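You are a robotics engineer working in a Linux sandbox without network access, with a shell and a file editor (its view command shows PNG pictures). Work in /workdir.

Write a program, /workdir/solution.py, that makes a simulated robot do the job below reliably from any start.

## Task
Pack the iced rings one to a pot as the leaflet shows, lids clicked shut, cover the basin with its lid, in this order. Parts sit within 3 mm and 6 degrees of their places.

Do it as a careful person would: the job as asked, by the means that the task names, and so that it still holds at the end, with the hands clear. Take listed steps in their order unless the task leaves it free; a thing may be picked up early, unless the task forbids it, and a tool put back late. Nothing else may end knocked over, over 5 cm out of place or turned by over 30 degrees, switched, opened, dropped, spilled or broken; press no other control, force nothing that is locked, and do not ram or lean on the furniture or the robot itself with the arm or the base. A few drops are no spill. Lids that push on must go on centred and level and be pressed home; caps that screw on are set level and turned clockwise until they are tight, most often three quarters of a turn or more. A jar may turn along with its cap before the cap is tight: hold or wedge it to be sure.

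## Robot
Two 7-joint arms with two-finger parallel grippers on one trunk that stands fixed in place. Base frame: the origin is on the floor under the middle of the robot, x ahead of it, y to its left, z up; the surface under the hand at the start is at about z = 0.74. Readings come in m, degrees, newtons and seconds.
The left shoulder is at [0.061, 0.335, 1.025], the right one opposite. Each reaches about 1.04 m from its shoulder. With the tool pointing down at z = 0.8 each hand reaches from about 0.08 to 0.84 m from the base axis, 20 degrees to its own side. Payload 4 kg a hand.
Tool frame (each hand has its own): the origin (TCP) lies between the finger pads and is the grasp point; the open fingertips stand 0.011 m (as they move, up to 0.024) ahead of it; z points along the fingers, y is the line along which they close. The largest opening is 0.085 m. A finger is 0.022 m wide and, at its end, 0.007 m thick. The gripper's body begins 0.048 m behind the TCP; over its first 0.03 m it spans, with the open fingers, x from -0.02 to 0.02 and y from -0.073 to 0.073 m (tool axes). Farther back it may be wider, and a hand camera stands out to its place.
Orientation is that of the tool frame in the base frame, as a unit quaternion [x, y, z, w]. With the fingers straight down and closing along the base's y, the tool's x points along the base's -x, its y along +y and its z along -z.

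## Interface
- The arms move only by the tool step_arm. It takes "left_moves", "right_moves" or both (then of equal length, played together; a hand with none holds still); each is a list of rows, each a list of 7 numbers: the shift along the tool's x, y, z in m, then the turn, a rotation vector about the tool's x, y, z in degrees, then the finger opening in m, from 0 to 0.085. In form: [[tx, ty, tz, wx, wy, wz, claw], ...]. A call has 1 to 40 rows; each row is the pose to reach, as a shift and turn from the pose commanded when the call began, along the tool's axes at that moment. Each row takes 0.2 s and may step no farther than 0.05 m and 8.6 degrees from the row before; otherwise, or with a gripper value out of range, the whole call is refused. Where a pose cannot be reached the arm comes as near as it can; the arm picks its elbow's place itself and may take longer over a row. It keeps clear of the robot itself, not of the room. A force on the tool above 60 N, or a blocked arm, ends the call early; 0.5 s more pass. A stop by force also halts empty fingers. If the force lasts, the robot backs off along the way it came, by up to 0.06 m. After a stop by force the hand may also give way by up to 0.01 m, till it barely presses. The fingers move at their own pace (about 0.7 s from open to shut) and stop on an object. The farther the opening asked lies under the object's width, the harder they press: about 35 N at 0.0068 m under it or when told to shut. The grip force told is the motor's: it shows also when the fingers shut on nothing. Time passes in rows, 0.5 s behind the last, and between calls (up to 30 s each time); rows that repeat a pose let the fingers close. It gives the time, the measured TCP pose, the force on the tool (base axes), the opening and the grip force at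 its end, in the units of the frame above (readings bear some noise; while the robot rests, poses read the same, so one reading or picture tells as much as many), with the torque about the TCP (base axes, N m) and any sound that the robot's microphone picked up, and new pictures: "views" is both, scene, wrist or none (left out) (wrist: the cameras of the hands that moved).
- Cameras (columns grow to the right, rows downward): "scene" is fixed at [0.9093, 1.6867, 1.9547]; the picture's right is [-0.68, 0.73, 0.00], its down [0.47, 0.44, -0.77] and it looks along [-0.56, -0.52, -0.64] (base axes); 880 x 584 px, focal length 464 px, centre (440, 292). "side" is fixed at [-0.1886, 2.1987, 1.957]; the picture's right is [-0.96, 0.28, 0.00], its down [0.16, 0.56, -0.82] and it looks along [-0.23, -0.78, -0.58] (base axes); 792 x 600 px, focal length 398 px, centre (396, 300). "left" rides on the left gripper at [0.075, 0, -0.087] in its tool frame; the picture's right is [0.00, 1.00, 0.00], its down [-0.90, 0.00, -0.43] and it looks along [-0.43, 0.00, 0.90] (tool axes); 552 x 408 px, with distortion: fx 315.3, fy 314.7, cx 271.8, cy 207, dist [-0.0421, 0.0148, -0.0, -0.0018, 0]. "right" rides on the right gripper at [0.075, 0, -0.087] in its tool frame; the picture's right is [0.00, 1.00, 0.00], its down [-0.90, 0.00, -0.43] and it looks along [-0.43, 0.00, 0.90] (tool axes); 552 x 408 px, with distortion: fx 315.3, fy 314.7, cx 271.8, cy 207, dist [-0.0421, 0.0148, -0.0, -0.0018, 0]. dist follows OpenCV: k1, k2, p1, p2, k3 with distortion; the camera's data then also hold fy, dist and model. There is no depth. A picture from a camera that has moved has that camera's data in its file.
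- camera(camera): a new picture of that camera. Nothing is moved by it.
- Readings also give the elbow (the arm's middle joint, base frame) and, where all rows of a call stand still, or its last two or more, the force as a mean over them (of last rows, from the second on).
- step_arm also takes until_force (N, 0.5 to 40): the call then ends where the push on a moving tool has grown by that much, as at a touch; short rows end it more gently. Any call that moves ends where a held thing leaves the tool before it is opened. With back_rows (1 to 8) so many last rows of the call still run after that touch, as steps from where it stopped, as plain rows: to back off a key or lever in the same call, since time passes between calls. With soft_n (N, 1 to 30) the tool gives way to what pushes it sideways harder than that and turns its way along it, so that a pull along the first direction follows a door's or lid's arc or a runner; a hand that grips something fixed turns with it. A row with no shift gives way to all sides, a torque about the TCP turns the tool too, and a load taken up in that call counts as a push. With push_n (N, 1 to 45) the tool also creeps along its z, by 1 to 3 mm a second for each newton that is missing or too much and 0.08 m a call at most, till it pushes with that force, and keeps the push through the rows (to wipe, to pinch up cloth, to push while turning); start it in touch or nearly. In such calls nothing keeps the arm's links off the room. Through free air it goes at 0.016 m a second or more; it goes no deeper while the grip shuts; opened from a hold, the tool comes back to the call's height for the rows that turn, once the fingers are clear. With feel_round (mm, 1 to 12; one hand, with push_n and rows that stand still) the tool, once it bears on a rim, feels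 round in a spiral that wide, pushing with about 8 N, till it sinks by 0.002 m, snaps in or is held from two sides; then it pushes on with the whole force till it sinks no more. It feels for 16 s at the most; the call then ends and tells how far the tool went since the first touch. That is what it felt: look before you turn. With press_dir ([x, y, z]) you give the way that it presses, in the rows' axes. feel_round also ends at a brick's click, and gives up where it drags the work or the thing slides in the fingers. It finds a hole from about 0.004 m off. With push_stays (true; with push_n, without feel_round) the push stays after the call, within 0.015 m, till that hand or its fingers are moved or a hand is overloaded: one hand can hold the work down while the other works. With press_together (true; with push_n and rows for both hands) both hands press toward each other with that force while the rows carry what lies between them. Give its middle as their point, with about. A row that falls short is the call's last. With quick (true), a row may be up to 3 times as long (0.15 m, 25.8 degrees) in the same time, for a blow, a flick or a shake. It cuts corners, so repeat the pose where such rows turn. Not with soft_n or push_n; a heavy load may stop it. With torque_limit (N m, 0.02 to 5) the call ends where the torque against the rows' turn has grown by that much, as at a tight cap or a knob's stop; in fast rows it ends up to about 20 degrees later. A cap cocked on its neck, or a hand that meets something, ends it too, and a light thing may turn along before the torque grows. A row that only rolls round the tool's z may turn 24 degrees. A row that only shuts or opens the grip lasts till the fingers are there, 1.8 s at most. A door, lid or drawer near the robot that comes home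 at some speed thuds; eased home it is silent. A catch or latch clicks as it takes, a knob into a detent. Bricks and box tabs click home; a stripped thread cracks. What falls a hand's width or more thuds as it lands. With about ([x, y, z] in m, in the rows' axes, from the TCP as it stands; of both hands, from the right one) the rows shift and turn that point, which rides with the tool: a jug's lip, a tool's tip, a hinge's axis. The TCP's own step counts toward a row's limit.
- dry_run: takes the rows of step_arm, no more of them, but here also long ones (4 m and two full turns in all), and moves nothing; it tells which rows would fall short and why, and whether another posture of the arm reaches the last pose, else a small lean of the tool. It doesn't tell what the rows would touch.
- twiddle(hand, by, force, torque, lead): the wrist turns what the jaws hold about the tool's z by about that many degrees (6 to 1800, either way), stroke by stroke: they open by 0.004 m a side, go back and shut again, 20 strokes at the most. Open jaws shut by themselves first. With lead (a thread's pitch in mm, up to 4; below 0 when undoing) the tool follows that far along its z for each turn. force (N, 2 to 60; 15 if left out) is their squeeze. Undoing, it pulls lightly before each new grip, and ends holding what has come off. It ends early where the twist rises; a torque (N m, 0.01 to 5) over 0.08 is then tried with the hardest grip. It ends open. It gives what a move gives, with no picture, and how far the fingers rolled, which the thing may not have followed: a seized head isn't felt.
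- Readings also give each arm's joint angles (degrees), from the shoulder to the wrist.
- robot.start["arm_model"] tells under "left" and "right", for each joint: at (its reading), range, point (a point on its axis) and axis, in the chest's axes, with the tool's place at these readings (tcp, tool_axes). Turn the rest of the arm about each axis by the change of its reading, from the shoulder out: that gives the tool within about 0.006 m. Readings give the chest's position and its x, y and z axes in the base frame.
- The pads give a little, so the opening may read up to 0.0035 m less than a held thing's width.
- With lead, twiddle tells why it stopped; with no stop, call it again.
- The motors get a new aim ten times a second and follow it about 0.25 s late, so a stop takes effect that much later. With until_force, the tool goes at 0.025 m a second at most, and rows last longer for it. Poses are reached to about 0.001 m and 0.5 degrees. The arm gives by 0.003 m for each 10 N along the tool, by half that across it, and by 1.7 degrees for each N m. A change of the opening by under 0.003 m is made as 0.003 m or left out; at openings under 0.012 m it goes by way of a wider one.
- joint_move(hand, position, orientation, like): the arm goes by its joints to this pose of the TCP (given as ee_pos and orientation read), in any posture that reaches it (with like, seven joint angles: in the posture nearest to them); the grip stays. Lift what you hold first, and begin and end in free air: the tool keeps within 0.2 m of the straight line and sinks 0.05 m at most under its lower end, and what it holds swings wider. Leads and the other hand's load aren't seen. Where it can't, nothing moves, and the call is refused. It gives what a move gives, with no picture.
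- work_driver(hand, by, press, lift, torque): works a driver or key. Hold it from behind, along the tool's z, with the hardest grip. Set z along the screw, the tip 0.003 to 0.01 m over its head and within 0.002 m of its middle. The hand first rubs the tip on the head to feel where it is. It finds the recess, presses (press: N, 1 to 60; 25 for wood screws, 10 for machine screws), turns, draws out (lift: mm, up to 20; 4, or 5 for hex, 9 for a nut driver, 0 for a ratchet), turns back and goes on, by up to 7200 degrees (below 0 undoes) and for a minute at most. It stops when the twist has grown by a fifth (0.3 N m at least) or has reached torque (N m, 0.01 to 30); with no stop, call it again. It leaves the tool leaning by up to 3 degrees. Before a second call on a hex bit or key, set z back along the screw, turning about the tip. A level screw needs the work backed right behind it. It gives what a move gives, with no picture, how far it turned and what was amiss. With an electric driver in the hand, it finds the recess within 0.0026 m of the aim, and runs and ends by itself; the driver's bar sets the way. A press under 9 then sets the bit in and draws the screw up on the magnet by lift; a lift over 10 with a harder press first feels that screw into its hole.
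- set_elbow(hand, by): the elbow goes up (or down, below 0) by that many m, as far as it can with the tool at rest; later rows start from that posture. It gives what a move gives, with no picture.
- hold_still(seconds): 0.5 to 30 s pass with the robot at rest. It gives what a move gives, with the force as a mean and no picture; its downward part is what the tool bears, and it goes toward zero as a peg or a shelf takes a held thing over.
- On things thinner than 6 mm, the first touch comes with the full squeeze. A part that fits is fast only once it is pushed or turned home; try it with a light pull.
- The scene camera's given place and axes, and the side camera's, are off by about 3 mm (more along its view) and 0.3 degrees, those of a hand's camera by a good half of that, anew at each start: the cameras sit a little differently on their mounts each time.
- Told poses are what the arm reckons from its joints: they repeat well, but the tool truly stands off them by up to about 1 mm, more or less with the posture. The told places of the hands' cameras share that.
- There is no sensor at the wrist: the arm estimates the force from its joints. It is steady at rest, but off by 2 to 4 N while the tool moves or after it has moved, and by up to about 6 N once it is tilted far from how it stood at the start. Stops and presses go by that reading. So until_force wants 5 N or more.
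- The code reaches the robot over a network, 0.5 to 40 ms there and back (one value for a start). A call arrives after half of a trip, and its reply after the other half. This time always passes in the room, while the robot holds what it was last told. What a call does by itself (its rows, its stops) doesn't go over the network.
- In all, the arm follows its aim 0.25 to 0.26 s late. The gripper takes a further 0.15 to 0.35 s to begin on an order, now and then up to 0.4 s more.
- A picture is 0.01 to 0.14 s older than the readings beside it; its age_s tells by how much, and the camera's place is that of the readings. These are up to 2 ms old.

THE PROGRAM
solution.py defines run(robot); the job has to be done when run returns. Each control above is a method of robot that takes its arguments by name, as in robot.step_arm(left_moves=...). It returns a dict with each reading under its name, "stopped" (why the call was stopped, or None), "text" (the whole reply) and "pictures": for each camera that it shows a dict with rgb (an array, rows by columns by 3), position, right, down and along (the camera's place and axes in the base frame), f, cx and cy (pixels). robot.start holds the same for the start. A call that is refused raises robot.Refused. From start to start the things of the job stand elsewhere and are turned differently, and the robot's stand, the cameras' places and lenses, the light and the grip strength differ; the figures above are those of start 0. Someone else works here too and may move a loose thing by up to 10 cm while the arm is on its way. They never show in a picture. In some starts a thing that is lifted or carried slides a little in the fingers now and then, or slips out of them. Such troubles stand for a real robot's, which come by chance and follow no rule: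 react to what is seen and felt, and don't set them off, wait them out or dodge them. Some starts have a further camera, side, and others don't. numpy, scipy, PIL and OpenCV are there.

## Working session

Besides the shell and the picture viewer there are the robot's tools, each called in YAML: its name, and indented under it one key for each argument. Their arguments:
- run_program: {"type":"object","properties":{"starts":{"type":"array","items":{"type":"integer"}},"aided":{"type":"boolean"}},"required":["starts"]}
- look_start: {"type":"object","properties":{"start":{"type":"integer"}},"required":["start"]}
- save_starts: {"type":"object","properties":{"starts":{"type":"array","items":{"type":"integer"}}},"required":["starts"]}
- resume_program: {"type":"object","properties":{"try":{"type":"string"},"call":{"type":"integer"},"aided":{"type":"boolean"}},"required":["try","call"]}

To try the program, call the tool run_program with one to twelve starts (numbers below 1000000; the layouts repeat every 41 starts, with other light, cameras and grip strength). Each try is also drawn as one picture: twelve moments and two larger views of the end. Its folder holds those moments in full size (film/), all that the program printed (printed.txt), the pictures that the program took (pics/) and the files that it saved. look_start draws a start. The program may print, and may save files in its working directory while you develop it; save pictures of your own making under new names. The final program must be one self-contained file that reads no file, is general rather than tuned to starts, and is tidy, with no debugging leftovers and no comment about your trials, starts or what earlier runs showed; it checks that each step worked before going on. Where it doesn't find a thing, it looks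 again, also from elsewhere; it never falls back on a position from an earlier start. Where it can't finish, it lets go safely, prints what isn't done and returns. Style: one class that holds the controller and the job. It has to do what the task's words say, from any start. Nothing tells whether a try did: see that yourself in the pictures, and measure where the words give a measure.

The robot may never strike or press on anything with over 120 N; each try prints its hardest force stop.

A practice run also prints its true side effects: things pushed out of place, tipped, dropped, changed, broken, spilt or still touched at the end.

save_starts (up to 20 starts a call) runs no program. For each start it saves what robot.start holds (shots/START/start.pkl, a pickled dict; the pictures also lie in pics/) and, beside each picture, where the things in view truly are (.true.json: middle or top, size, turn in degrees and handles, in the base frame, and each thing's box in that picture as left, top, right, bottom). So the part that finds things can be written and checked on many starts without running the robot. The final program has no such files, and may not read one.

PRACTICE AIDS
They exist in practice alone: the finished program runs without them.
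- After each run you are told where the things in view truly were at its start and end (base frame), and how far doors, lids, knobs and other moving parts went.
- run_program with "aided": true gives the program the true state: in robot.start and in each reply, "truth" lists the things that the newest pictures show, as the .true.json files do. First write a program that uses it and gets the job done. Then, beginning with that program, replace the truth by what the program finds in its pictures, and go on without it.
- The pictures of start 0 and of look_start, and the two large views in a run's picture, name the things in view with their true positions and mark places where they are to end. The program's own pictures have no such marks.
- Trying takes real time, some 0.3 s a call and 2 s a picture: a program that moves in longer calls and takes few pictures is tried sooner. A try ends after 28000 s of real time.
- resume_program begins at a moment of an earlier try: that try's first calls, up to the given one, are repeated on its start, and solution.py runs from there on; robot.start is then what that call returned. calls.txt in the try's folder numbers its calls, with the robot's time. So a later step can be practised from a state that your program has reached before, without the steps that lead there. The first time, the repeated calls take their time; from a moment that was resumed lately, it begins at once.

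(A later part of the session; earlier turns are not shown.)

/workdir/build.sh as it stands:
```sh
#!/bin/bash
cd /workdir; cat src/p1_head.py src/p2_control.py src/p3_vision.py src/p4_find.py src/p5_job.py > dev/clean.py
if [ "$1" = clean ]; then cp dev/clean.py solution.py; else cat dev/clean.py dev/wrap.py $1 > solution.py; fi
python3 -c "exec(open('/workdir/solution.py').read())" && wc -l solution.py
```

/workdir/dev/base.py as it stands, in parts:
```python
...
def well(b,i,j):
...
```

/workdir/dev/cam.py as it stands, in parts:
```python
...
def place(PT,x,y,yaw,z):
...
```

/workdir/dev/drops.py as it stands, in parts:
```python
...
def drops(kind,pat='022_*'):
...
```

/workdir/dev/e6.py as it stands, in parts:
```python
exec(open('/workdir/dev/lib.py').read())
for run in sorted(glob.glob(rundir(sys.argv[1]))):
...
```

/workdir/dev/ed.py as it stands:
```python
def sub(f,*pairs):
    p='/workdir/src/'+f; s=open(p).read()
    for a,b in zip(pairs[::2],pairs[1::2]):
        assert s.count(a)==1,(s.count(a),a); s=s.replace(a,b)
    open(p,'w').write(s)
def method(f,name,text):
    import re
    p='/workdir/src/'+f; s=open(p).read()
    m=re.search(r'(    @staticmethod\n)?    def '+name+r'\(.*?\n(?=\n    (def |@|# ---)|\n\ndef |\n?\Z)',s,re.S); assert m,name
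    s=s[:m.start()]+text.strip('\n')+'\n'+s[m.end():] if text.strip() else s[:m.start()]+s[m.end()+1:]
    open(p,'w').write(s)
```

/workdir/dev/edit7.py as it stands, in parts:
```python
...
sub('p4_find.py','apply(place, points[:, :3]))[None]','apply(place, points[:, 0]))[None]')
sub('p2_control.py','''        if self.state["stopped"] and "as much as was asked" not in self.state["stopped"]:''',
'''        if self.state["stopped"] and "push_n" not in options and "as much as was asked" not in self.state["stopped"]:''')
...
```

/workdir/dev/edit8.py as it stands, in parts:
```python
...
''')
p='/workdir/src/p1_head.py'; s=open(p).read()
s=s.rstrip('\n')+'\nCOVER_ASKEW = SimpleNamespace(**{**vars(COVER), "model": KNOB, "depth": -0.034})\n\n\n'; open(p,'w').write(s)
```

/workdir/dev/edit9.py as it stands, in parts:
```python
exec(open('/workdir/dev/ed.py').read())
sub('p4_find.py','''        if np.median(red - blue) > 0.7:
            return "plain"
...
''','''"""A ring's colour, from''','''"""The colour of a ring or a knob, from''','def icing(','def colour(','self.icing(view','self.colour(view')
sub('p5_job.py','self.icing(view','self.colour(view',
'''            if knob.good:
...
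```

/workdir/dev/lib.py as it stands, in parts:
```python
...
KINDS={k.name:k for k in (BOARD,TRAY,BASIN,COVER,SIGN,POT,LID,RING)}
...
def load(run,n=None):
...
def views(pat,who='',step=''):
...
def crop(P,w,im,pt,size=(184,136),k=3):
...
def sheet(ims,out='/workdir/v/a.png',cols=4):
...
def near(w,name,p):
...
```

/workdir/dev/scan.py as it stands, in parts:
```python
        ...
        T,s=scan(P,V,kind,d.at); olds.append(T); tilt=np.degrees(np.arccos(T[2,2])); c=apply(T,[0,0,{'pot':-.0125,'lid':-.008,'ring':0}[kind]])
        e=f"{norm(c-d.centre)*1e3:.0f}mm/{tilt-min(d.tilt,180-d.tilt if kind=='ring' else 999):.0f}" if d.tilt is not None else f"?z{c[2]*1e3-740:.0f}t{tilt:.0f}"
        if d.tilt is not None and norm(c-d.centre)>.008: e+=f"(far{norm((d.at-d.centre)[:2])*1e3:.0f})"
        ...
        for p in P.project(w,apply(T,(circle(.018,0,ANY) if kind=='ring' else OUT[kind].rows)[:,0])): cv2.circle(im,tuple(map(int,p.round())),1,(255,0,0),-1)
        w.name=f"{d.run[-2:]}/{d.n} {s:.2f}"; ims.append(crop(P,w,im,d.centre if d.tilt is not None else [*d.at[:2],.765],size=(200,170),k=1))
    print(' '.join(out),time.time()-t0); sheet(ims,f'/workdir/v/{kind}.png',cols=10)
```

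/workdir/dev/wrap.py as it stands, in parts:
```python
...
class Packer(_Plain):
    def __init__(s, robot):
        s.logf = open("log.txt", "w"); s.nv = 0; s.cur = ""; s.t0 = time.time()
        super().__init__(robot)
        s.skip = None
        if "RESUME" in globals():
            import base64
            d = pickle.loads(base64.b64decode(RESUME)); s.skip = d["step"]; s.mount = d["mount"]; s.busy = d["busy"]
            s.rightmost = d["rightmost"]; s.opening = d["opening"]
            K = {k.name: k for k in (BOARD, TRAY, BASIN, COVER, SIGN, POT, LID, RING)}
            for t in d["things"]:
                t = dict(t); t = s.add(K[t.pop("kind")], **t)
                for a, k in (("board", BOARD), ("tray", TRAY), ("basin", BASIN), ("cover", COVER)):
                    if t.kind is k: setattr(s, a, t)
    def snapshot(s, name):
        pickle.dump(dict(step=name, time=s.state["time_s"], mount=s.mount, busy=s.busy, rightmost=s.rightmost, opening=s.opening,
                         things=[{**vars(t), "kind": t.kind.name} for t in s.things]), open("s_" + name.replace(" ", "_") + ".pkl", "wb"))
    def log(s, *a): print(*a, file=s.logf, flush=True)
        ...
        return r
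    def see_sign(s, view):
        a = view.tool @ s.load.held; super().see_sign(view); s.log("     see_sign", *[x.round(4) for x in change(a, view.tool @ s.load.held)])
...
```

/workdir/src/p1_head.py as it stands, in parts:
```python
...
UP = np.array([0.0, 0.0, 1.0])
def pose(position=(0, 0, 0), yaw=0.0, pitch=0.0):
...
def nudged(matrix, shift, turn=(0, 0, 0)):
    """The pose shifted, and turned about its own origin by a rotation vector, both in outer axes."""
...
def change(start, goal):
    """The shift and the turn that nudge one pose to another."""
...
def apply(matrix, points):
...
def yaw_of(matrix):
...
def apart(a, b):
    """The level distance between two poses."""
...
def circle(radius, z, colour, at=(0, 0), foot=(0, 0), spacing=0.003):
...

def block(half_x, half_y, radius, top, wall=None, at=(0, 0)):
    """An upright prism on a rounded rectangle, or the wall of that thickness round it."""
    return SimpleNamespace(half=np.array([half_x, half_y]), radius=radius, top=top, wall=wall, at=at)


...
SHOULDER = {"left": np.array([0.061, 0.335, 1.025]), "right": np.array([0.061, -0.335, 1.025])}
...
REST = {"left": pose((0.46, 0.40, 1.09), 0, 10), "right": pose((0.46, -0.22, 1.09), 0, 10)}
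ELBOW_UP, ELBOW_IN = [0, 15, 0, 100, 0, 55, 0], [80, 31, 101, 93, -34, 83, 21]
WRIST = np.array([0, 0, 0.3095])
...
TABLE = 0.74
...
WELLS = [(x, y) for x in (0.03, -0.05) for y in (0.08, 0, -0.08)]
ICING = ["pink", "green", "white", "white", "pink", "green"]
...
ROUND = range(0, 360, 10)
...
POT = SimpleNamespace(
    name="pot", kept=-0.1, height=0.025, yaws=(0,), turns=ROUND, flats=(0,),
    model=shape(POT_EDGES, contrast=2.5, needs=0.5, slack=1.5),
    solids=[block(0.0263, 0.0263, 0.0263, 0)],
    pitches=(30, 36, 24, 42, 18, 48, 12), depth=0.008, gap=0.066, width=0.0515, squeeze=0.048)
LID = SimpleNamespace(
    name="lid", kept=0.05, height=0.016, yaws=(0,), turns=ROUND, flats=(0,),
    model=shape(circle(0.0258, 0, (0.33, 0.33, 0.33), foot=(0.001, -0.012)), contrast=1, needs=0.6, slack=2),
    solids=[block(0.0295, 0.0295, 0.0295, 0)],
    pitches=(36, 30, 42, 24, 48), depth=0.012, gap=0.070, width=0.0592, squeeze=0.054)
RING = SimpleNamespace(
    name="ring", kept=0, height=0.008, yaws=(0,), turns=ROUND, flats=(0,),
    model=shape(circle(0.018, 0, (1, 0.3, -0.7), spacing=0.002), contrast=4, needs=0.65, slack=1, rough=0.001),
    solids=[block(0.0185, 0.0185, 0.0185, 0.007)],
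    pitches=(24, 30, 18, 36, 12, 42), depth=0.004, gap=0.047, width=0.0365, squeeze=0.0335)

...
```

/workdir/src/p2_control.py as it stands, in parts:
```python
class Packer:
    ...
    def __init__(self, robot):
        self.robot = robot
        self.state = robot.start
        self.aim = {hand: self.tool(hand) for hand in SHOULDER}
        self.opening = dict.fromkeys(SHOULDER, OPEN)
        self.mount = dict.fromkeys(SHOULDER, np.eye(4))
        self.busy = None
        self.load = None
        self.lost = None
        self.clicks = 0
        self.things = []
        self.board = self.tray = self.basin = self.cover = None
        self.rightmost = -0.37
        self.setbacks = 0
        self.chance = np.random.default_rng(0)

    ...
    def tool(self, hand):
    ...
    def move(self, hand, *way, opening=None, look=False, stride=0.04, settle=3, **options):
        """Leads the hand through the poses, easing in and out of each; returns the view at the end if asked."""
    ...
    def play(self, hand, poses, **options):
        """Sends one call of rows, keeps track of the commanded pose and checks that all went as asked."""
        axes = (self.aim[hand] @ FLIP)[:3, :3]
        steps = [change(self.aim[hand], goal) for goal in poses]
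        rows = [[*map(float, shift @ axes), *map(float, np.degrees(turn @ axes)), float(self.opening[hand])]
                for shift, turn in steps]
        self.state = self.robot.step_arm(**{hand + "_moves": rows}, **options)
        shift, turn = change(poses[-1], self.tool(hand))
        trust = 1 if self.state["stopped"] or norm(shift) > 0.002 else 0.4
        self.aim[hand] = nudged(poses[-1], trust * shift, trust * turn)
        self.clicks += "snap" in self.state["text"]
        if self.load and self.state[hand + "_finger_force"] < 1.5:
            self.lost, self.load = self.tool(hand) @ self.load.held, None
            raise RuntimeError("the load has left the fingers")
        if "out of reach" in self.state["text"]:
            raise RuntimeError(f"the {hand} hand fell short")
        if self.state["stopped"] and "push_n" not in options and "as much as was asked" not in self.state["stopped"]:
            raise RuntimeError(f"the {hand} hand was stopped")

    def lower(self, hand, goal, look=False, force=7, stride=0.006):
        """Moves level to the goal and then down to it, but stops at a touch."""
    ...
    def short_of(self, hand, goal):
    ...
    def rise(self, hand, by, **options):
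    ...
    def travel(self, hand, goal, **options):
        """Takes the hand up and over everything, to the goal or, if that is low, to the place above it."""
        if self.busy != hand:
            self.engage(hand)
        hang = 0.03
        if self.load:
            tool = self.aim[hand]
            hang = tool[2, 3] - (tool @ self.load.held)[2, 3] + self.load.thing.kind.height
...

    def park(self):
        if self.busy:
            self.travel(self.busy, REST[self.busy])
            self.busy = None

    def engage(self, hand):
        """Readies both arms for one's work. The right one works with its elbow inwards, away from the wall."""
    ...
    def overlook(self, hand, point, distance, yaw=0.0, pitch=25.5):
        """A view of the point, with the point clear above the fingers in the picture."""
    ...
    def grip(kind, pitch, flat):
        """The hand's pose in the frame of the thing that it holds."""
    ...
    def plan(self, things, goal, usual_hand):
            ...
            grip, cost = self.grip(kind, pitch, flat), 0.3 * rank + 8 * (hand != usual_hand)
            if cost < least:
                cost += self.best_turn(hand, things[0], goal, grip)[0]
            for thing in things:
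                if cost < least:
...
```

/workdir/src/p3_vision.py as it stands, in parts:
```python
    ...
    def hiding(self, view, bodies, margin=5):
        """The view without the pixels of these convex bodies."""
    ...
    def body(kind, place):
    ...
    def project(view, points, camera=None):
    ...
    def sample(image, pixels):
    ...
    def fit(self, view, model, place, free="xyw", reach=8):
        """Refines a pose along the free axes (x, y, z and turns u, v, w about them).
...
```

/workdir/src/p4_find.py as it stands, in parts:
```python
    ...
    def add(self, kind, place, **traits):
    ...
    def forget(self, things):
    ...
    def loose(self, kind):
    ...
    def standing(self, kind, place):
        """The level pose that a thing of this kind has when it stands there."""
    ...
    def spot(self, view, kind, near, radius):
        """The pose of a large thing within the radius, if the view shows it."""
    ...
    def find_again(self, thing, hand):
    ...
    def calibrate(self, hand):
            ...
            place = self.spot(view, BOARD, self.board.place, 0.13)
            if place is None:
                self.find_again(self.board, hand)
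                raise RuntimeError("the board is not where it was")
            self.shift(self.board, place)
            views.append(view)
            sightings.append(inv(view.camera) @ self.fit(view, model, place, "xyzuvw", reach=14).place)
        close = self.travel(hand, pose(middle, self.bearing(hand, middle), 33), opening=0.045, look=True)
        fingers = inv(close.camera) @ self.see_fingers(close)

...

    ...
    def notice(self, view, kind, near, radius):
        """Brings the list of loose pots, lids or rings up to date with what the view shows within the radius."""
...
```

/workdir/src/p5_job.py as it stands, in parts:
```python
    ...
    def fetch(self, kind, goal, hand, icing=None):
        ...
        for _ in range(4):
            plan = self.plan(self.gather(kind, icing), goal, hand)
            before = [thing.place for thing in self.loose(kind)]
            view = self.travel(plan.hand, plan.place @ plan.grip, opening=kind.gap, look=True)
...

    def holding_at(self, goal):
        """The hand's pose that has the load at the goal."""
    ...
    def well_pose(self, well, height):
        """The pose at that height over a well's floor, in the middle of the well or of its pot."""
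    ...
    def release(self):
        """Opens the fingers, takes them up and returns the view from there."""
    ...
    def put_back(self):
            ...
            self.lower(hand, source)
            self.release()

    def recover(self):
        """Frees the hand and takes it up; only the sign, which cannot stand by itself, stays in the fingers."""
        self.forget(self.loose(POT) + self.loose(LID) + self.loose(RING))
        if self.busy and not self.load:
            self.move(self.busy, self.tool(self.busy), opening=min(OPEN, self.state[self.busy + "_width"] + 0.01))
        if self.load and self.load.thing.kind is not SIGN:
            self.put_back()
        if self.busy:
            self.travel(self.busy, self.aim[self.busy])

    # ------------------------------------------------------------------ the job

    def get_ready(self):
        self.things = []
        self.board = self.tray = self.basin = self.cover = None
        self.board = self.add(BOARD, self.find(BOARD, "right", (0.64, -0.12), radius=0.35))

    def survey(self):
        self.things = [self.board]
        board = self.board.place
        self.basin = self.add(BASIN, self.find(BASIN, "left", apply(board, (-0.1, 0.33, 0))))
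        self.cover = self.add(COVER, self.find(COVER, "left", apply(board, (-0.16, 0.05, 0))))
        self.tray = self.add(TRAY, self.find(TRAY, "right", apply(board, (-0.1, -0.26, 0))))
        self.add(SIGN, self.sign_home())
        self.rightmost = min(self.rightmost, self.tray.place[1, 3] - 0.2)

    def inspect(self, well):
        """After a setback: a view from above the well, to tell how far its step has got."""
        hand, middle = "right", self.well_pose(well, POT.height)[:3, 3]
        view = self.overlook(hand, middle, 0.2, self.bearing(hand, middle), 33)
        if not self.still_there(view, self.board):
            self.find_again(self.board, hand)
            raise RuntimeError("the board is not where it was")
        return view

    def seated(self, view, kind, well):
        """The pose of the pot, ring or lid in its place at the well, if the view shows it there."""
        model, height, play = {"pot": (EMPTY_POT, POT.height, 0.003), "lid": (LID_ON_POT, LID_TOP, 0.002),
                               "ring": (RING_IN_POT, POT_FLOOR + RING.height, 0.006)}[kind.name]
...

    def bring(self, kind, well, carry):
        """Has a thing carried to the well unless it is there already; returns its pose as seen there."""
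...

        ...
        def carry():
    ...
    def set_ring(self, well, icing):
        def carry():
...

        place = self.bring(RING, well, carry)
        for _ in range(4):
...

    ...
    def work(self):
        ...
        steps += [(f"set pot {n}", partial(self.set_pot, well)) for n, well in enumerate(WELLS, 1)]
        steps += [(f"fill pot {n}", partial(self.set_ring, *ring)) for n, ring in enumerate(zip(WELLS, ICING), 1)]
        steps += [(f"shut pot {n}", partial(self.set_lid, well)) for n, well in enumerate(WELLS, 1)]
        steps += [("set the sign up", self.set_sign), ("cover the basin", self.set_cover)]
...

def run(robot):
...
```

```bash
cd /workdir && cat > dev/e7.py <<'E'
__name__='x'
exec(open('/workdir/dev/drops.py').read())
for k in ('pot','lid','ring'):
    ds=list(drops(k)); d=np.array([(x.centre-x.at)[:2] for x in ds if x.tilt is not None])*1e3
    print(k,len(ds),np.sort(norm(d,axis=1)).round().astype(int),d.mean(0).round())
E
python3 dev/e7.py; grep -l "left the fingers" runs/0{18,19,20,21}_*/log.txt; for f in $(grep -l "left the fingers" runs/0{18,19,20,21}_*/log.txt); do grep -B2 -m2 "left the fingers" $f | grep -E "^ *[0-9]+\.[0-9] " | sed -E "s/ q \[[^]]*\] ey [-0-9.]*//; s/ +/ /g" | cut -c1-260; done; grep -h -B3 "left the fingers" runs/022_*/log.txt | grep -E "^ *[0-9]+\.[0-9] " | grep -v drop | grep -i "left the tool" | sed -E "s/ q \[[^]]*\] ey [-0-9.]*//; s/ +/ /g" | cut -c1-260
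```

```text
pot 30 [ 0  2  2  4  4  4  4  5  6  7  9 10 11 12 12 13 14 16 17 18 18 19 20 22 22 23 32 36 47 49] [8. 3.]
lid 42 [ 0  1  2  2  5  6  7  7  8  9  9 17 21 28 37] [3. 4.]
ring 50 [ 1  1  1  1  2  3  4  4  4  4  5  6  6  6  7  7  8  9 10 12 13 15 16 16 16 16 16 17 17 19 20 21 21 22 22 22 22 28 29 31 32 35 38 39 55 57 58 85 94] [ 6. -0.]
runs/021_start11/log.txt
runs/021_start12/log.txt
runs/021_start9/log.txt
 282.5 r set_pot>bring>carry>line_up>travel n15 p [ 0.487 -0.0584 0.8583] y32 pi17 e [-16.9 -58.4 -0.6] 2.5 F [-2.0, -1.4, 0.4] w 0.0484 0.0 ['stopped in row 8 (right hand): the held thing left the tool; the commanded pose is now the measured one']
 247.9 r set_pot>bring>carry>fetch>take n3 p [ 0.4259 -0.3395 0.7838] y-0 pi12 e [ 0.3 -0.3 0.4] 0.2 F [-1.0, 1.7, 3.9] w 0.0513 7.3 
 250.2 r set_pot>bring>carry>line_up>travel n20 p [ 0.4772 -0.233 0.8577] y13 pi12 e [ -84.2 -173.2 -0.1] 19.9 F [-0.5, -0.5, 0.7] w 0.0481 0.1 ['stopped in row 9 (right hand): the held thing left the tool; the commanded pose is now the measured one']
 877.0 r set_lid>bring>carry>line_up>travel n18 p [ 0.6175 -0.024 0.8442] y33 pi36 e [-0.2 1.2 0.3] 0.2 F [-1.5, 0.4, 2.6] w 0.054 0.0 
 669.7 r set_lid>bring>carry>fetch>take n3 p [ 0.6347 -0.462 0.7699] y-30 pi36 e [ 0.4 -0. 0. ] 0.1 F [-0.4, -1.0, -1.4] w 0.0583 21.1 
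 671.6 r set_lid>bring>carry>line_up>travel n20 p [ 0.6449 -0.3785 0.8443] y-19 pi36 e [ -29. -220.9 0.4] 29.2 F [-1.3, 0.4, -4.5] w 0.0543 0.2 ['stopped in row 8 (right hand): the held thing left the tool; the commanded pose is now the measured one']
 170.7 r set_pot>bring>carry>line_up>travel n7 p [0.804 0.0023 0.8574] y20 pi30 e [ 0.5 -1.2 -1.2] 0.2 F [-2.3, -0.7, 1.1] w 0.0476 0.1 ['stopped in row 5 (right hand): the held thing left the tool; the commanded pose is now the measured one']
```

```bash
cd /workdir && mkdir -p bak/b23 && cp src/* bak/b23/ && cat > dev/edit10.py <<'E'
exec(open('/workdir/dev/ed.py').read())
sub('p1_head.py',
'''def block(half_x''','''def hoop(radius, z, count, tube=0.0):
    """A circle that shows as an edge however its thing lies; with a tube, the edge lies that far to its side."""
    rows = circle(radius, z, UP, spacing=6.28 * radius / count)
    return SimpleNamespace(points=rows[:, 0], tangents=rows[:, 3], tube=tube)


def block(half_x''',
'''    solids=[block(0.0263, 0.0263, 0.0263, 0)],
''','''    hoops=[hoop(0.0255, 0, 28), hoop(0.0226, -0.0238, 12)], steepest=100, likeness=0.3,
    solids=[block(0.0263, 0.0263, 0.0263, 0)],
''',
'''    solids=[block(0.0295, 0.0295, 0.0295, 0)],
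''','''    hoops=[hoop(0.0258, 0, 20), hoop(0.0295, -0.006, 12), hoop(0.0295, -0.016, 12)], steepest=45, likeness=0.3,
    solids=[block(0.0295, 0.0295, 0.0295, 0)],
''',
'''    solids=[block(0.0185, 0.0185, 0.0185, 0.007)],
''','''    hoops=[hoop(0.011, 0, 24, tube=0.007), hoop(0.011, 0, 12, tube=-0.0062)], steepest=90, likeness=0.5,
    solids=[block(0.0185, 0.0185, 0.0185, 0.007)],
''')
s=open('/workdir/src/p3_vision.py').read().rstrip('\n')+'''

    def outline(self, view, circles, poses):
        """For each pose (position and rotation vector), a hoop's pixels and its normals there as complex numbers."""
        turns = Rotation.from_rotvec(poses[:, 3:]).as_matrix().swapaxes(1, 2)
        points = poses[:, None, :3] + circles.points @ turns
        pixels = self.project(view, points) @ [1, 1j]
        out = 1j * (self.project(view, points + 1e-4 * circles.tangents @ turns) @ [1, 1j] - pixels)
        out *= np.sign((out.conj() * (pixels - pixels.mean(1, keepdims=True))).real) / (np.abs(out) + 1e-12)
        pixels += out * circles.tube * view.focal[0] / norm(points - view.camera[:3, 3], axis=-1)
        return np.stack([pixels.real, pixels.imag], -1), -np.sign(circles.tube) * out if circles.tube else out ** 2

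    def unexplained(self, view, kind):
        """The directions of those edges in the view that no known thing accounts for, as complex numbers.

        A ring is paler than what lies round it; of the other things' edges the sense is not known.
        """
        image = view.image.min(2, keepdims=True) if kind is RING else view.image
        down, right = np.gradient(image, axis=(0, 1))
        slope, energy = right + 1j * down, (right ** 2 + down ** 2).sum(-1)
        energy = np.maximum(energy, 0.5 * cv2.dilate(energy, np.ones((3, 3))))
        field = slope[..., 0] / np.sqrt(energy + 32) if kind is RING else (slope ** 2).sum(-1) / (energy + 8)
        free = view.free.copy()
        for thing in self.things:
            if thing.kind in ([RING] if kind is RING else [POT, LID]):
                poses = np.r_[change(np.eye(4), thing.place)][None]
                lines = [self.outline(view, circles, poses)[0][0] for circles in thing.kind.hoops]
                cv2.polylines(free, [line.round().astype(np.int32) for line in lines], True, 0, 3)
        if kind is POT:
            amber = view.image @ [1, 1, -2] > TH * view.image.sum(-1)
            free &= cv2.dilate(amber.astype(np.uint8), np.ones((7, 7)))
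        return np.stack([field.real, field.imag], -1) * free[..., None]

    def scan(self, views, kind, near):
        """The pose, at any height and tilt, in which a thing best fits the views' unexplained edges, and how well."""
        fields, count = [self.unexplained(view, kind) for view in views], 160000

        def likeness(poses, fields):
            scores = []
            for view, field in zip(views, fields):
                pixels, normals = map(np.hstack, zip(*[self.outline(view, circles, poses) for circles in kind.hoops]))
                scores.append((self.sample(field, pixels) @ [1, 1j] * normals.conj()).real.mean(1))
            return (np.mean(scores, 0) + np.min(scores, 0)) / 2

        tilts = np.radians(kind.steepest) * self.chance.random(count) ** 2 * np.exp(6.28j * self.chance.random(count))
        poses = np.c_[self.chance.normal(near[:2], 0.035, (count, 2)),
                      TABLE + kind.height + self.chance.uniform(-0.001, 0.05, count), tilts.real, tilts.imag, np.zeros(count)]
        for keep, blur in (1000, 3), (500, 2.2), (200, 1.5), (60, 1), (20, 0.7), (10, 0.5), (1, 0.5):
            blurred = [cv2.GaussianBlur(field, (0, 0), blur) for field in fields]
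            scores = np.hstack([likeness(poses[at:at + 1000], blurred) for at in range(0, len(poses), 1000)])
            poses = poses[np.argsort(-scores)]
            cells = np.round(poses / np.repeat([0.003, 0.3], 3) / blur)
            poses = poses[np.sort(np.unique(cells, axis=0, return_index=True)[1])[:keep]]
            steps = self.chance.normal(0, blur * np.array([7e-4, 7e-4, 7e-4, 0.06, 0.06, 0]), (39, len(poses), 6))
            poses = np.vstack([poses, *(poses + steps)])
        return nudged(np.eye(4), poses[0, :3], poses[0, 3:]), scores.max()

'''
open('/workdir/src/p3_vision.py','w').write(s)
E
python3 dev/edit10.py && cat > dev/scan2.py <<'E'
__name__='x'
exec(open('/workdir/dev/drops.py').read())
TH=float(os.environ.get('TH',.5))
kind=KINDS[sys.argv[1]]; ims=[]; t0=time.time(); out=[]; olds=[]; last=None
for d in drops(kind.name):
    Ps=[load(d.run,d.n+i) for i in range(3)]; P=Ps[0][0]; V=[w for _,w in Ps]
    if d.run!=last: olds=[]
    last=d.run
    for T in olds: P.add(kind,T)
    T,s=P.scan(V,kind,d.at); olds.append(T); tilt=np.degrees(np.arccos(T[2,2])); c=apply(T,[0,0,{'pot':-.0125,'lid':-.008,'ring':0}[kind.name]])
    e=f"{norm(c-d.centre)*1e3:.0f}/{tilt-min(d.tilt,180-d.tilt if kind is RING else 999):.0f}" if d.tilt is not None else f"?z{c[2]*1e3-740:.0f}t{tilt:.0f}"
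    if d.tilt is not None and norm(c-d.centre)>.008: e+=f"(far{norm((d.at-d.centre)[:2])*1e3:.0f} t{d.tilt})"
    s0=0
    if 'NULL' in os.environ:
        for w in V: w.free=P.hiding(w,[P.body(kind,T)],3).free
        s0=P.scan(V,kind,d.at)[1]
    out.append(f"{d.run[-2:]}/{d.n}:{s*100:.0f}|{s0*100:.0f},{e}")
    w=V[1]; im=w.rgb.copy()
    for h in kind.hoops:
        for p in P.outline(w,h,np.r_[change(np.eye(4),T)][None])[0][0]: cv2.circle(im,tuple(map(int,p.round())),1,(255,0,0),-1)
    w.name=f"{d.run[-2:]}/{d.n} {s:.2f}"; ims.append(crop(P,w,im,d.centre if d.tilt is not None else [*d.at[:2],.765],size=(200,170),k=1))
print(' '.join(out),round(time.time()-t0)); sheet(ims,f'/workdir/v/{kind.name}.png',cols=10)
E
export OMP_NUM_THREADS=1 OPENBLAS_NUM_THREADS=1; (NULL=1 python3 dev/scan2.py pot > v/pot.txt 2>&1 &) ; NULL=1 timeout 570 python3 dev/scan2.py ring; cat v/pot.txt
```

```text
13/55:61|47,3/-2 13/61:86|45,4/16 13/66:84|39,5/23 13/73:80|49,4/4 13/80:72|36,6/43 14/55:69|48,2/46 14/60:90|60,3/12 14/65:90|30,4/9 14/70:90|62,2/11 14/76:59|53,2/-3 15/55:88|33,5/19 15/60:84|71,4/14 15/66:73|62,1/-8 15/71:91|64,55/-37(far20 t37) 15/77:67|41,2/24 16/56:80|52,4/28 16/61:90|43,4/16 16/66:86|54,2/9 16/72:80|31,4/9 16/77:55|48,3/37 17/54:73|52,6/23 17/60:66|56,3/2 17/66:73|38,2/7 17/71:78|47,2/2 17/76:66|37,3/1 18/53:81|54,5/18 18/59:86|48,4/16 18/64:62|51,2/85 18/70:77|53,6/22 18/76:56|48,?z34t48 19/53:53|41,7/19 19/59:89|40,3/15 19/64:87|37,4/16 19/70:85|49,3/15 19/76:82|52,3/23 20/99:87|62,4/18 20/104:91|49,3/22 20/109:89|61,3/21 20/114:86|51,4/10 20/119:87|52,3/21 21/62:79|51,5/19 21/68:83|48,4/24 21/73:80|53,4/14 21/79:68|47,5/25 21/84:60|47,5/-0 22/55:85|49,4/10 22/60:87|42,4/23 22/67:72|36,5/22 22/73:68|44,3/2 22/79:77|31,5/33 450
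13/32:69|20,1/-3 13/37:57|28,1/-3 13/42:67|4,1/1 14/31:65|4,2/3 14/37:62|20,1/1 14/43:65|6,1/-2 15/31:67|22,1/-3 15/36:75|27,1/2 15/42:75|16,2/-0 16/31:62|17,1/3 16/37:39|27,26/13(far12 t83) 16/42:62|17,2/3 17/31:81|18,1/-1 17/36:74|8,1/-2 17/41:73|35,1/-4 18/31:44|19,12/-135(far47 t154) 18/37:69|24,1/3 18/42:77|5,2/7 19/31:62|14,0/-1 19/36:62|28,2/1 19/42:61|29,3/1 20/77:79|21,1/-1 20/82:71|6,1/-2 20/87:65|56,53/5(far20 t0) 21/36:63|28,2/-2 21/42:75|21,1/4 21/50:69|11,2/1 22/32:72|19,1/4 22/38:67|27,2/3 22/43:27|13,2/1 312
```

```bash
cd /workdir && export OMP_NUM_THREADS=1 OPENBLAS_NUM_THREADS=1; NULL=1 timeout 575 python3 dev/scan2.py lid
```

```text
13/92:46|45,?z22t74 13/97:47|41,3/-12 13/102:52|41,?z27t1 14/90:53|47,76/-7(far21 t10) 14/96:54|37,?z25t4 14/101:60|36,4/3 14/107:46|40,?z38t24 14/113:52|40,?z42t4 15/91:53|45,?z11t3 15/97:51|45,?z4t10 15/103:42|42,?z35t41 15/109:48|49,25/-0(far9 t12) 15/114:56|44,?z12t4 16/89:54|35,?z16t16 16/95:51|45,1/0 16/101:50|42,?z2t38 16/107:52|42,?z12t5 16/112:54|45,?z30t5 17/89:53|47,?z14t1 17/95:57|48,?z35t18 17/101:46|38,?z8t2 17/106:52|42,3/2 17/111:60|53,?z11t1 18/88:58|40,3/4 18/94:58|50,70/14(far28 t20) 18/99:61|51,?z28t2 18/104:50|41,?z21t11 18/109:57|53,?z11t5 19/90:59|34,2/2 19/96:54|49,?z22t8 19/101:57|48,?z12t5 19/106:63|49,?z15t14 19/112:48|41,3/6 20/133:54|40,6/10 20/138:58|55,?z13t5 20/143:65|41,1/3 20/148:60|55,?z12t4 20/153:54|48,?z18t26 21/98:60|47,?z24t10 21/103:58|43,1/1 21/112:49|48,93/-19(far17 t33) 21/117:41|36,2/-12 473
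```

View /workdir/v/pot.png

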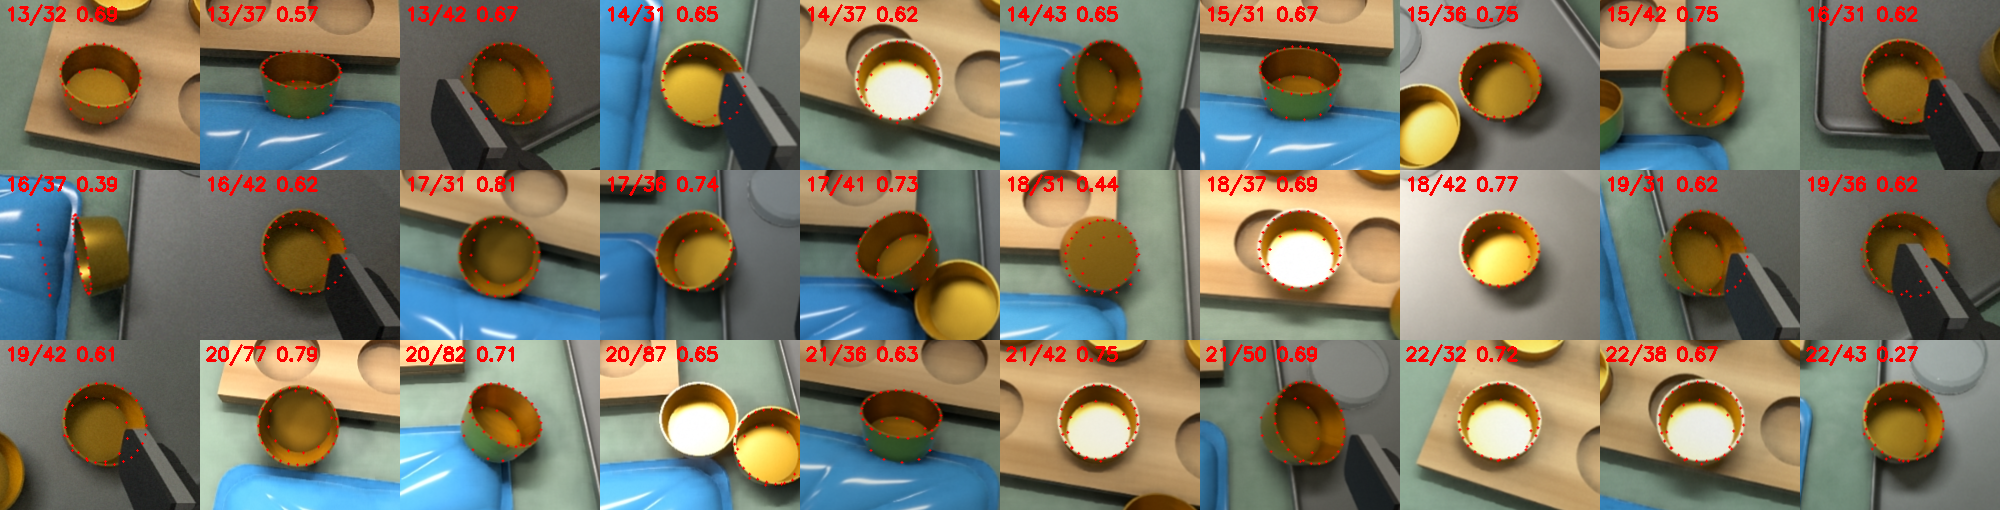

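```bash
cd /workdir && cat > dev/e8.py <<'E'
exec(open('/workdir/dev/lib.py').read())
for pat in ('018_*','020_*','021_*','022_*'):
  for step,kind in (('set pot 1',POT),('fill pot 1',RING),('shut pot 1',LID)):
    o=[]
    for P,w in views(pat,'gather',step):
        home=P.basin if kind is RING else P.tray; P.forget(P.loose(kind))
        near=P.standing(kind,home.place@pose((kind.kept,0,0))); f=P.notice(w,kind,near,.17)
        o.append(w.name.split('/')[0]+':'+(str(len(f)) if kind is not RING else ''.join(sorted((t.icing or '?').replace('plain','b')[0] for t in f))))
    print(pat,kind.name,' '.join(o))
E
python3 dev/e8.py; grep -c "fell short" runs/022_*/log.txt | tr '\n' ' '; grep -h -B1 "fell short" runs/022_*/log.txt | grep "out of reach" | sed -E "s/ e \[[^]]*\] [0-9.]+ F \[[^]]*\] w [0-9.]+ [0-9.]+//; s/ +/ /g; s/hand out of reach, approached as far as the arm can//" | cut -c1-200
```

```text
018_* pot 1:6 2:6 23:6
018_* ring 1:bbggppww 2:?bbgppww 23:bbggppww
018_* lid 1:6 2:6 23:5
020_* pot 3:6 4:6 5:6 6:6 7:6 8:6
020_* ring 3:bbggppww 4:bbggppww 5:bbggppww 6:bbggppww 7:bbggppww 8:bbggppww
020_* lid 3:6 4:6 5:6 6:6 7:6 8:5
021_* pot 10:6 11:5 12:5 23:6 4:6 9:6
021_* ring 10:bbggppww 11:bbggppww 12:bbggppww 23:bbggppww 4:bbggppww 9:bbggppww
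021_* lid 10:6 11:6 12:6 23:5 4:6 9:6
022_* pot 13:6 14:5 15:6 16:6 17:6 18:6 19:6 20:6 21:5 21:6 21:5 22:6
022_* ring 13:bbggppww 14:bbggppww 15:bbggppww 16:bbggppww 17:bbggppww 18:bbggppww 19:bbggppww 20:bbggppww 21:bbggppww 22:bbggppww
022_* lid 13:6 14:6 15:6 16:6 17:6 18:6 19:5 20:6 21:5 22:6 22:0 22:5 22:5 22:6 22:5
runs/022_start13/log.txt:0 runs/022_start14/log.txt:0 runs/022_start15/log.txt:1 runs/022_start16/log.txt:0 runs/022_start17/log.txt:1 runs/022_start18/log.txt:1 runs/022_start19/log.txt:0 runs/022_start20/log.txt:0 runs/022_start21/log.txt:0 runs/022_start22/log.txt:0  821.1 r overlook>travel n16 p [0.7616 0.0164 0.8477] y41 pi17 q [ 13 82 -95 32 -86 -83 176] ey -0.25 ['right : row 10 (row 10: joint 7 at its end (1 is at the shoulder); short by 0.008 m and 8.0 degr
 824.1 r overlook>travel n16 p [ 0.7443 -0.0043 0.8478] y43 pi16 q [ 7 78 -82 42 -100 -78 175] ey -0.29 ['right : row 10 (row 10: joint 7 at its end (1 is at the shoulder); short by 0.005 m and 6.0 de
 785.8 r overlook>travel n16 p [ 0.7594 -0.1269 0.848 ] y39 pi14 q [ -6 78 -86 49 -99 -80 176] ey -0.38 ['right : row 10 (row 10: joint 7 at its end (1 is at the shoulder); short by 0.003 m and 4.0 de
```

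```bash
cd /workdir && cat > dev/edit11.py <<'E'
exec(open('/workdir/dev/ed.py').read())
sub('p1_head.py',
'''ELBOW_UP, ELBOW_IN =''','''PARKED = {"left": REST["left"], "right": pose((0.58, 0.0, 1.05), 25, 10)}
ELBOW_UP, ELBOW_IN =''',
'steepest=100, likeness=0.3','steepest=100, likeness=0.5',
'steepest=45, likeness=0.3','steepest=45, likeness=0.46',
'steepest=90, likeness=0.5','steepest=90, likeness=0.66')
sub('p2_control.py',
'''        self.lost = None
        self.clicks''','''        self.last_seen = None
        self.taken = []
        self.clicks''',
'self.lost, self.load = self.tool(hand)','self.last_seen, self.load = self.tool(hand)',
'''        if self.busy != hand:
            self.engage(hand)
''','''        if self.busy != hand or (hand == "right" and self.swings_out(goal)):
            self.engage(hand)
''',
'''    def park(self):
        if self.busy:
            self.travel(self.busy, REST[self.busy])
''','''    def swings_out(self, goal):
        """Whether the right elbow might come near the wall on the way to the goal."""
        now, then = (self.bearing("right", end[:3, 3]) for end in (self.aim["right"], goal))
        return then < 25 and (now > max(20, then + 15) or self.state["right_elbow"][1] < SHOULDER["right"][1])

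    def park(self):
        if self.busy:
            self.travel(self.busy, PARKED[self.busy])
''')
sub('p3_vision.py','> TH * view','> 0.5 * view',
'''            poses = np.vstack([poses, *(poses + steps)])
''','''            flipped = np.c_[poses[:, :3], poses[:, 3:] * (1 - np.pi / norm(poses[:, 3:], axis=1, keepdims=True))]
            poses = np.vstack([poses, *(poses + steps), *(flipped + steps)])
            poses = poses[norm(poses[:, 3:], axis=1) <= np.radians(kind.steepest)]
''',
'''        tilts = np.radians(kind.steepest) * self.chance.random(count) ** 2 * np.exp(6.28j * self.chance.random(count))
        poses = np.c_[self.chance.normal(near[:2], 0.035, (count, 2)),
                      TABLE + kind.height + self.chance.uniform(-0.001, 0.05, count), tilts.real, tilts.imag, np.zeros(count)]
''','''        tilts = np.radians(kind.steepest) * self.chance.random(count) ** 2 * np.exp(6.28j * self.chance.random(count))
        heights = TABLE + kind.height + self.chance.uniform(-0.001, 0.05, count)
        poses = np.c_[self.chance.normal(near[:2], 0.035, (count, 2)), heights, tilts.real, tilts.imag, np.zeros(count)]
''')
method('p4_find.py','gather','''
    def home(self, kind):
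        """Where things of a kind are kept, and the hand on that side."""
        return (self.basin, "left") if kind is RING else (self.tray, "right")

    def gather(self, kind, icing, count):
        """The loose things of a kind; looks where they are kept, and then round about, till so many are known."""
        home, hand = self.home(kind)
        for x, y in (0, 0), (-0.07, 0), (0.07, 0), (0, 0.12), (0, -0.12):
            if sum(thing.icing == icing for thing in self.loose(kind)) >= count:
                break
            if x == y == 0 and self.setbacks:
                self.find_again(home, hand)
            near = self.standing(kind, nudged(home.place @ pose((kind.kept, 0, 0)), (x, y, 0)))
            self.notice(self.overlook(hand, near[:3, 3], 0.27), kind, near, 0.17)
        return [thing for thing in self.loose(kind) if thing.icing == icing]

    def sight(self, hand, kind, point):
        """Scans three views of the point for a thing that is not accounted for."""
        bearing, outward = self.bearing(hand, point), 1 if hand == "left" else -1
        views = [self.overlook(hand, point, distance, bearing + outward * turn, pitch)
                 for distance, turn, pitch in ((0.27, 0, 25), (0.19, 25, 45), (0.19, -20, 12))]
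        return self.scan(views, kind, point)

    def trace(self, kind):
        """The pose of a stray thing, sought round where it was last seen and round where its kind is kept."""
        home, hand = self.home(kind)
        shifts = [(0, 0, 0)] + [pose(yaw=angle)[:3, 0] * 0.09 for angle in range(0, 360, 60)]
        best, most = None, 0.6 * kind.likeness
        for middle, shift in itertools.product((self.last_seen, home.place @ pose((kind.kept, 0, 0))), shifts):
            point = np.array([*middle[:2, 3], TABLE + 0.025]) + shift
            if point[1] > self.rightmost:
                place, likeness = self.sight(hand, kind, point)
                if likeness > most and apart(place, pose(point)) > 0.02:
                    place, likeness = max((place, likeness), self.sight(hand, kind, place[:3, 3]), key=lambda x: x[1])
                if likeness > most:
                    best, most = place, likeness
            if most > kind.likeness:
                break
        return best
''')
method('p5_job.py','take','''
    def seize(self, hand, thing, place, grip, tolerance=0.004, shortfall=0.002):
        """From above the thing: goes down round it, grips it and checks the grip."""
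        kind = thing.kind
        self.lower(hand, place @ grip)
        if self.short_of(hand, place @ grip) > shortfall:
            raise RuntimeError(f"something is in the way at the {kind.name}")
        self.move(hand, opening=kind.squeeze)
        if self.state[hand + "_finger_force"] < 2 or abs(self.state[hand + "_width"] - kind.width) > tolerance:
            raise RuntimeError(f"the {kind.name} is not properly in the fingers")
        held = inv(self.tool(hand)) @ place
        held[1, 3] = 0
        self.forget([thing])
        self.load = SimpleNamespace(thing=thing, hand=hand, held=held, source=self.tool(hand))

    def take(self, plan, free):
        """From above the thing: looks at it closely and grips it."""
        hand, thing, kind = plan.hand, plan.thing, plan.thing.kind
        turn = inv(thing.place) @ nudged(plan.place, thing.place[:3, 3] - plan.place[:3, 3])
        hover = nudged(thing.place @ turn @ plan.grip, (kind.solids[-1].top + kind.depth + 0.012) * UP)
        view = self.lower(hand, hover, look=True)
        seen = self.fit(view, kind.model, thing.place, free)
        if self.short_of(hand, hover) > 0.003 or not seen.good or apart(seen.place, thing.place) > 0.006:
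            raise RuntimeError(f"the {kind.name} is not where it was")
        self.seize(hand, thing, seen.place @ turn, plan.grip)
        self.taken.append(thing)
''')
sub('p5_job.py',
'''            plan = self.plan(self.gather(kind, icing), goal, hand)
''','''            things = self.gather(kind, icing, 1)
            if not things:
                raise RuntimeError(f"no {icing or 'loose'} {kind.name} is to be seen")
            plan = self.plan(things, goal, hand)
            self.last_seen = plan.place
''',
'''            self.release()

    def recover''','''            self.release()

    def retrieve(self, kind, stray, spot):
        """Grips a thing however it leans, rights it and sets it down at the spot."""
        hand, axis, waist = self.home(kind)[1], stray[:3, 2], kind.depth - 0.004
        place = pose(stray[:3, 3] + waist * (UP - axis))
        bearing = self.bearing(hand, place[:3, 3])

        def lean(yaw):
            forward, _, upward = axis @ pose(yaw=yaw)[:3, :3]
            return np.degrees(np.arctan2(-forward, upward))

        turns = [yaw for yaw in ROUND if abs(axis @ pose(yaw=yaw)[:3, 1]) < 0.18 + 0.04 * self.setbacks]
        middle = 28 + lean(max(turns, key=lambda yaw: np.cos(np.radians(yaw - bearing)))) / 2
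        pitches = sorted(range(0, 61, 10), key=lambda pitch: abs(pitch - middle))
        leaning = SimpleNamespace(kind=SimpleNamespace(**{**vars(kind), "turns": turns, "pitches": pitches}), place=place)
        plan = self.plan([leaning], None, hand)
        self.travel(plan.hand, plan.place @ plan.grip, opening=kind.gap)
        self.seize(plan.hand, self.add(kind, spot), plan.place, plan.grip, tolerance=0.008, shortfall=0.005)
        pitch = np.degrees(np.arcsin(plan.grip[2, 0])) - lean(yaw_of(plan.place))
        self.rise(plan.hand, 0.03)
        self.load.held = inv(self.grip(kind, np.clip(pitch, 5, 50), 0))
        self.load.source = self.holding_at(spot)
        self.put_back()

    def round_up(self, kind, icing):
        """After a setback: counts the things still to be packed, and brings one that has strayed back to its kind."""
        home = self.home(kind)[0]
        count = ICING.count(icing) if icing else len(WELLS)
        count -= sum(thing.kind is kind and thing.icing == icing and thing.well is not None for thing in self.things)
        self.gather(kind, icing, count)
        self.forget([thing for thing in self.loose(kind)
                     if (np.abs((inv(home.place) @ thing.place)[:2, 3]) > home.kind.solids[0].half - 0.015).any()
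                     or (self.setbacks > 2 and apart(thing.place, self.last_seen) < 0.02)])
        spots = [thing.place for thing in self.taken if thing.kind is kind]
        if spots and sum(thing.icing == icing for thing in self.loose(kind)) < count:
            self.park()
            stray = self.trace(kind)
            if stray is not None:
                self.last_seen = stray
                self.retrieve(kind, stray, max(reversed(spots), key=lambda spot: min(
                    [0.08] + [apart(spot, thing.place) for thing in self.loose(kind)])))
                self.forget(self.loose(kind))
        self.park()

    def recover''',
'''    def bring(self, kind, well, carry):''','''    def bring(self, kind, well, carry, icing=None):''',
'''        if place is None:
            carry()
            place = self.seated(self.release(), kind, well)
        if place is None:
            self.lost = self.well_pose(well, 0)
''','''        if place is None:
            if self.setbacks:
                self.round_up(kind, icing)
            carry()
            self.last_seen = self.well_pose(well, 0)
            place = self.seated(self.release(), kind, well)
        if place is None:
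''',
'self.bring(RING, well, carry)','self.bring(RING, well, carry, icing)',
'''        steps += [(f"fill pot {n}", partial(self.set_ring, *ring)) for n, ring in enumerate(zip(WELLS, ICING), 1)]
''','''        steps += [(f"fill pot {n + 1}", partial(self.set_ring, WELLS[n], ICING[n])) for n in (3, 4, 5, 0, 1, 2)]
''')
sub('p2_control.py','''            if cost < least:
                cost += self.best''','''            if cost < least and goal is not None:
                cost += self.best''')
E
python3 dev/edit11.py; grep -n "lost\|last_seen" src/* dev/wrap.py
```

```text
src/p2_control.py:12:        self.last_seen = None
src/p2_control.py:67:            self.last_seen, self.load = self.tool(hand) @ self.load.held, None
src/p4_find.py:181:        for middle, shift in itertools.product((self.last_seen, home.place @ pose((kind.kept, 0, 0))), shifts):
src/p5_job.py:36:            self.last_seen = plan.place
src/p5_job.py:132:                     or (self.setbacks > 2 and apart(thing.place, self.last_seen) < 0.02)])
src/p5_job.py:138:                self.last_seen = stray
src/p5_job.py:198:            self.last_seen = self.well_pose(well, 0)
```

```bash
cd /workdir && python3 - <<'E'
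exec(open('/workdir/dev/ed.py').read())
sub('p2_control.py','self.last_seen = None','self.last_seen = np.eye(4)')
s=open('dev/wrap.py').read()
s=s.replace('''            for t in d["things"]:
''','''            s.taken = [SimpleNamespace(kind=K[k], place=p) for k, p in d.get("taken", [])]
            for t in d["things"]:
''').replace('''opening=s.opening,
''','''opening=s.opening, taken=[(t.kind.name, t.place) for t in s.taken],
''').replace('''    def see_sign(s, view):''','''    def scan(s, views, kind, near):
        t0 = time.time(); T, sc = super().scan(views, kind, near); c = apply(T, [0, 0, {"pot": -.0125, "lid": -.008}.get(kind.name, 0)]); err = ""
        tr = [t for v in views for t in v.truth if t["name"] == {"pot": "biscuit pot", "ring": "iced ring", "lid": "pot lid"}[kind.name]]
        if tr:
            t = min(tr, key=lambda t: norm(c - t["centre"])); err = f"err {((c - t['centre']) * 1e3).round()} true tilt {t['tilt']}"
        s.log(f"   SCAN {views[0].n} {kind.name} {sc:.2f}", c.round(3), f"tilt {np.degrees(np.arccos(T[2,2])):.0f} off {norm(c[:2]-near[:2])*1e3:.0f}", err, f"t {time.time()-t0:.0f}")
        return T, sc
    def see_sign(s, view):''')
open('dev/wrap.py','w').write(s)
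E
cat > dev/x_arm.py <<'E'

_Inj = Packer
class Packer(_Inj):
    def persist(s, name, step):
        s.armed = name.startswith(globals().get("ARM", ("set pot", "fill", "shut"))) and s.rng.random() < globals().get("CHANCE", .5)
        return super().persist(name, step)
E
./build.sh "dev/x_inj.py dev/x_arm.py"
```

```text
1362 solution.py
```

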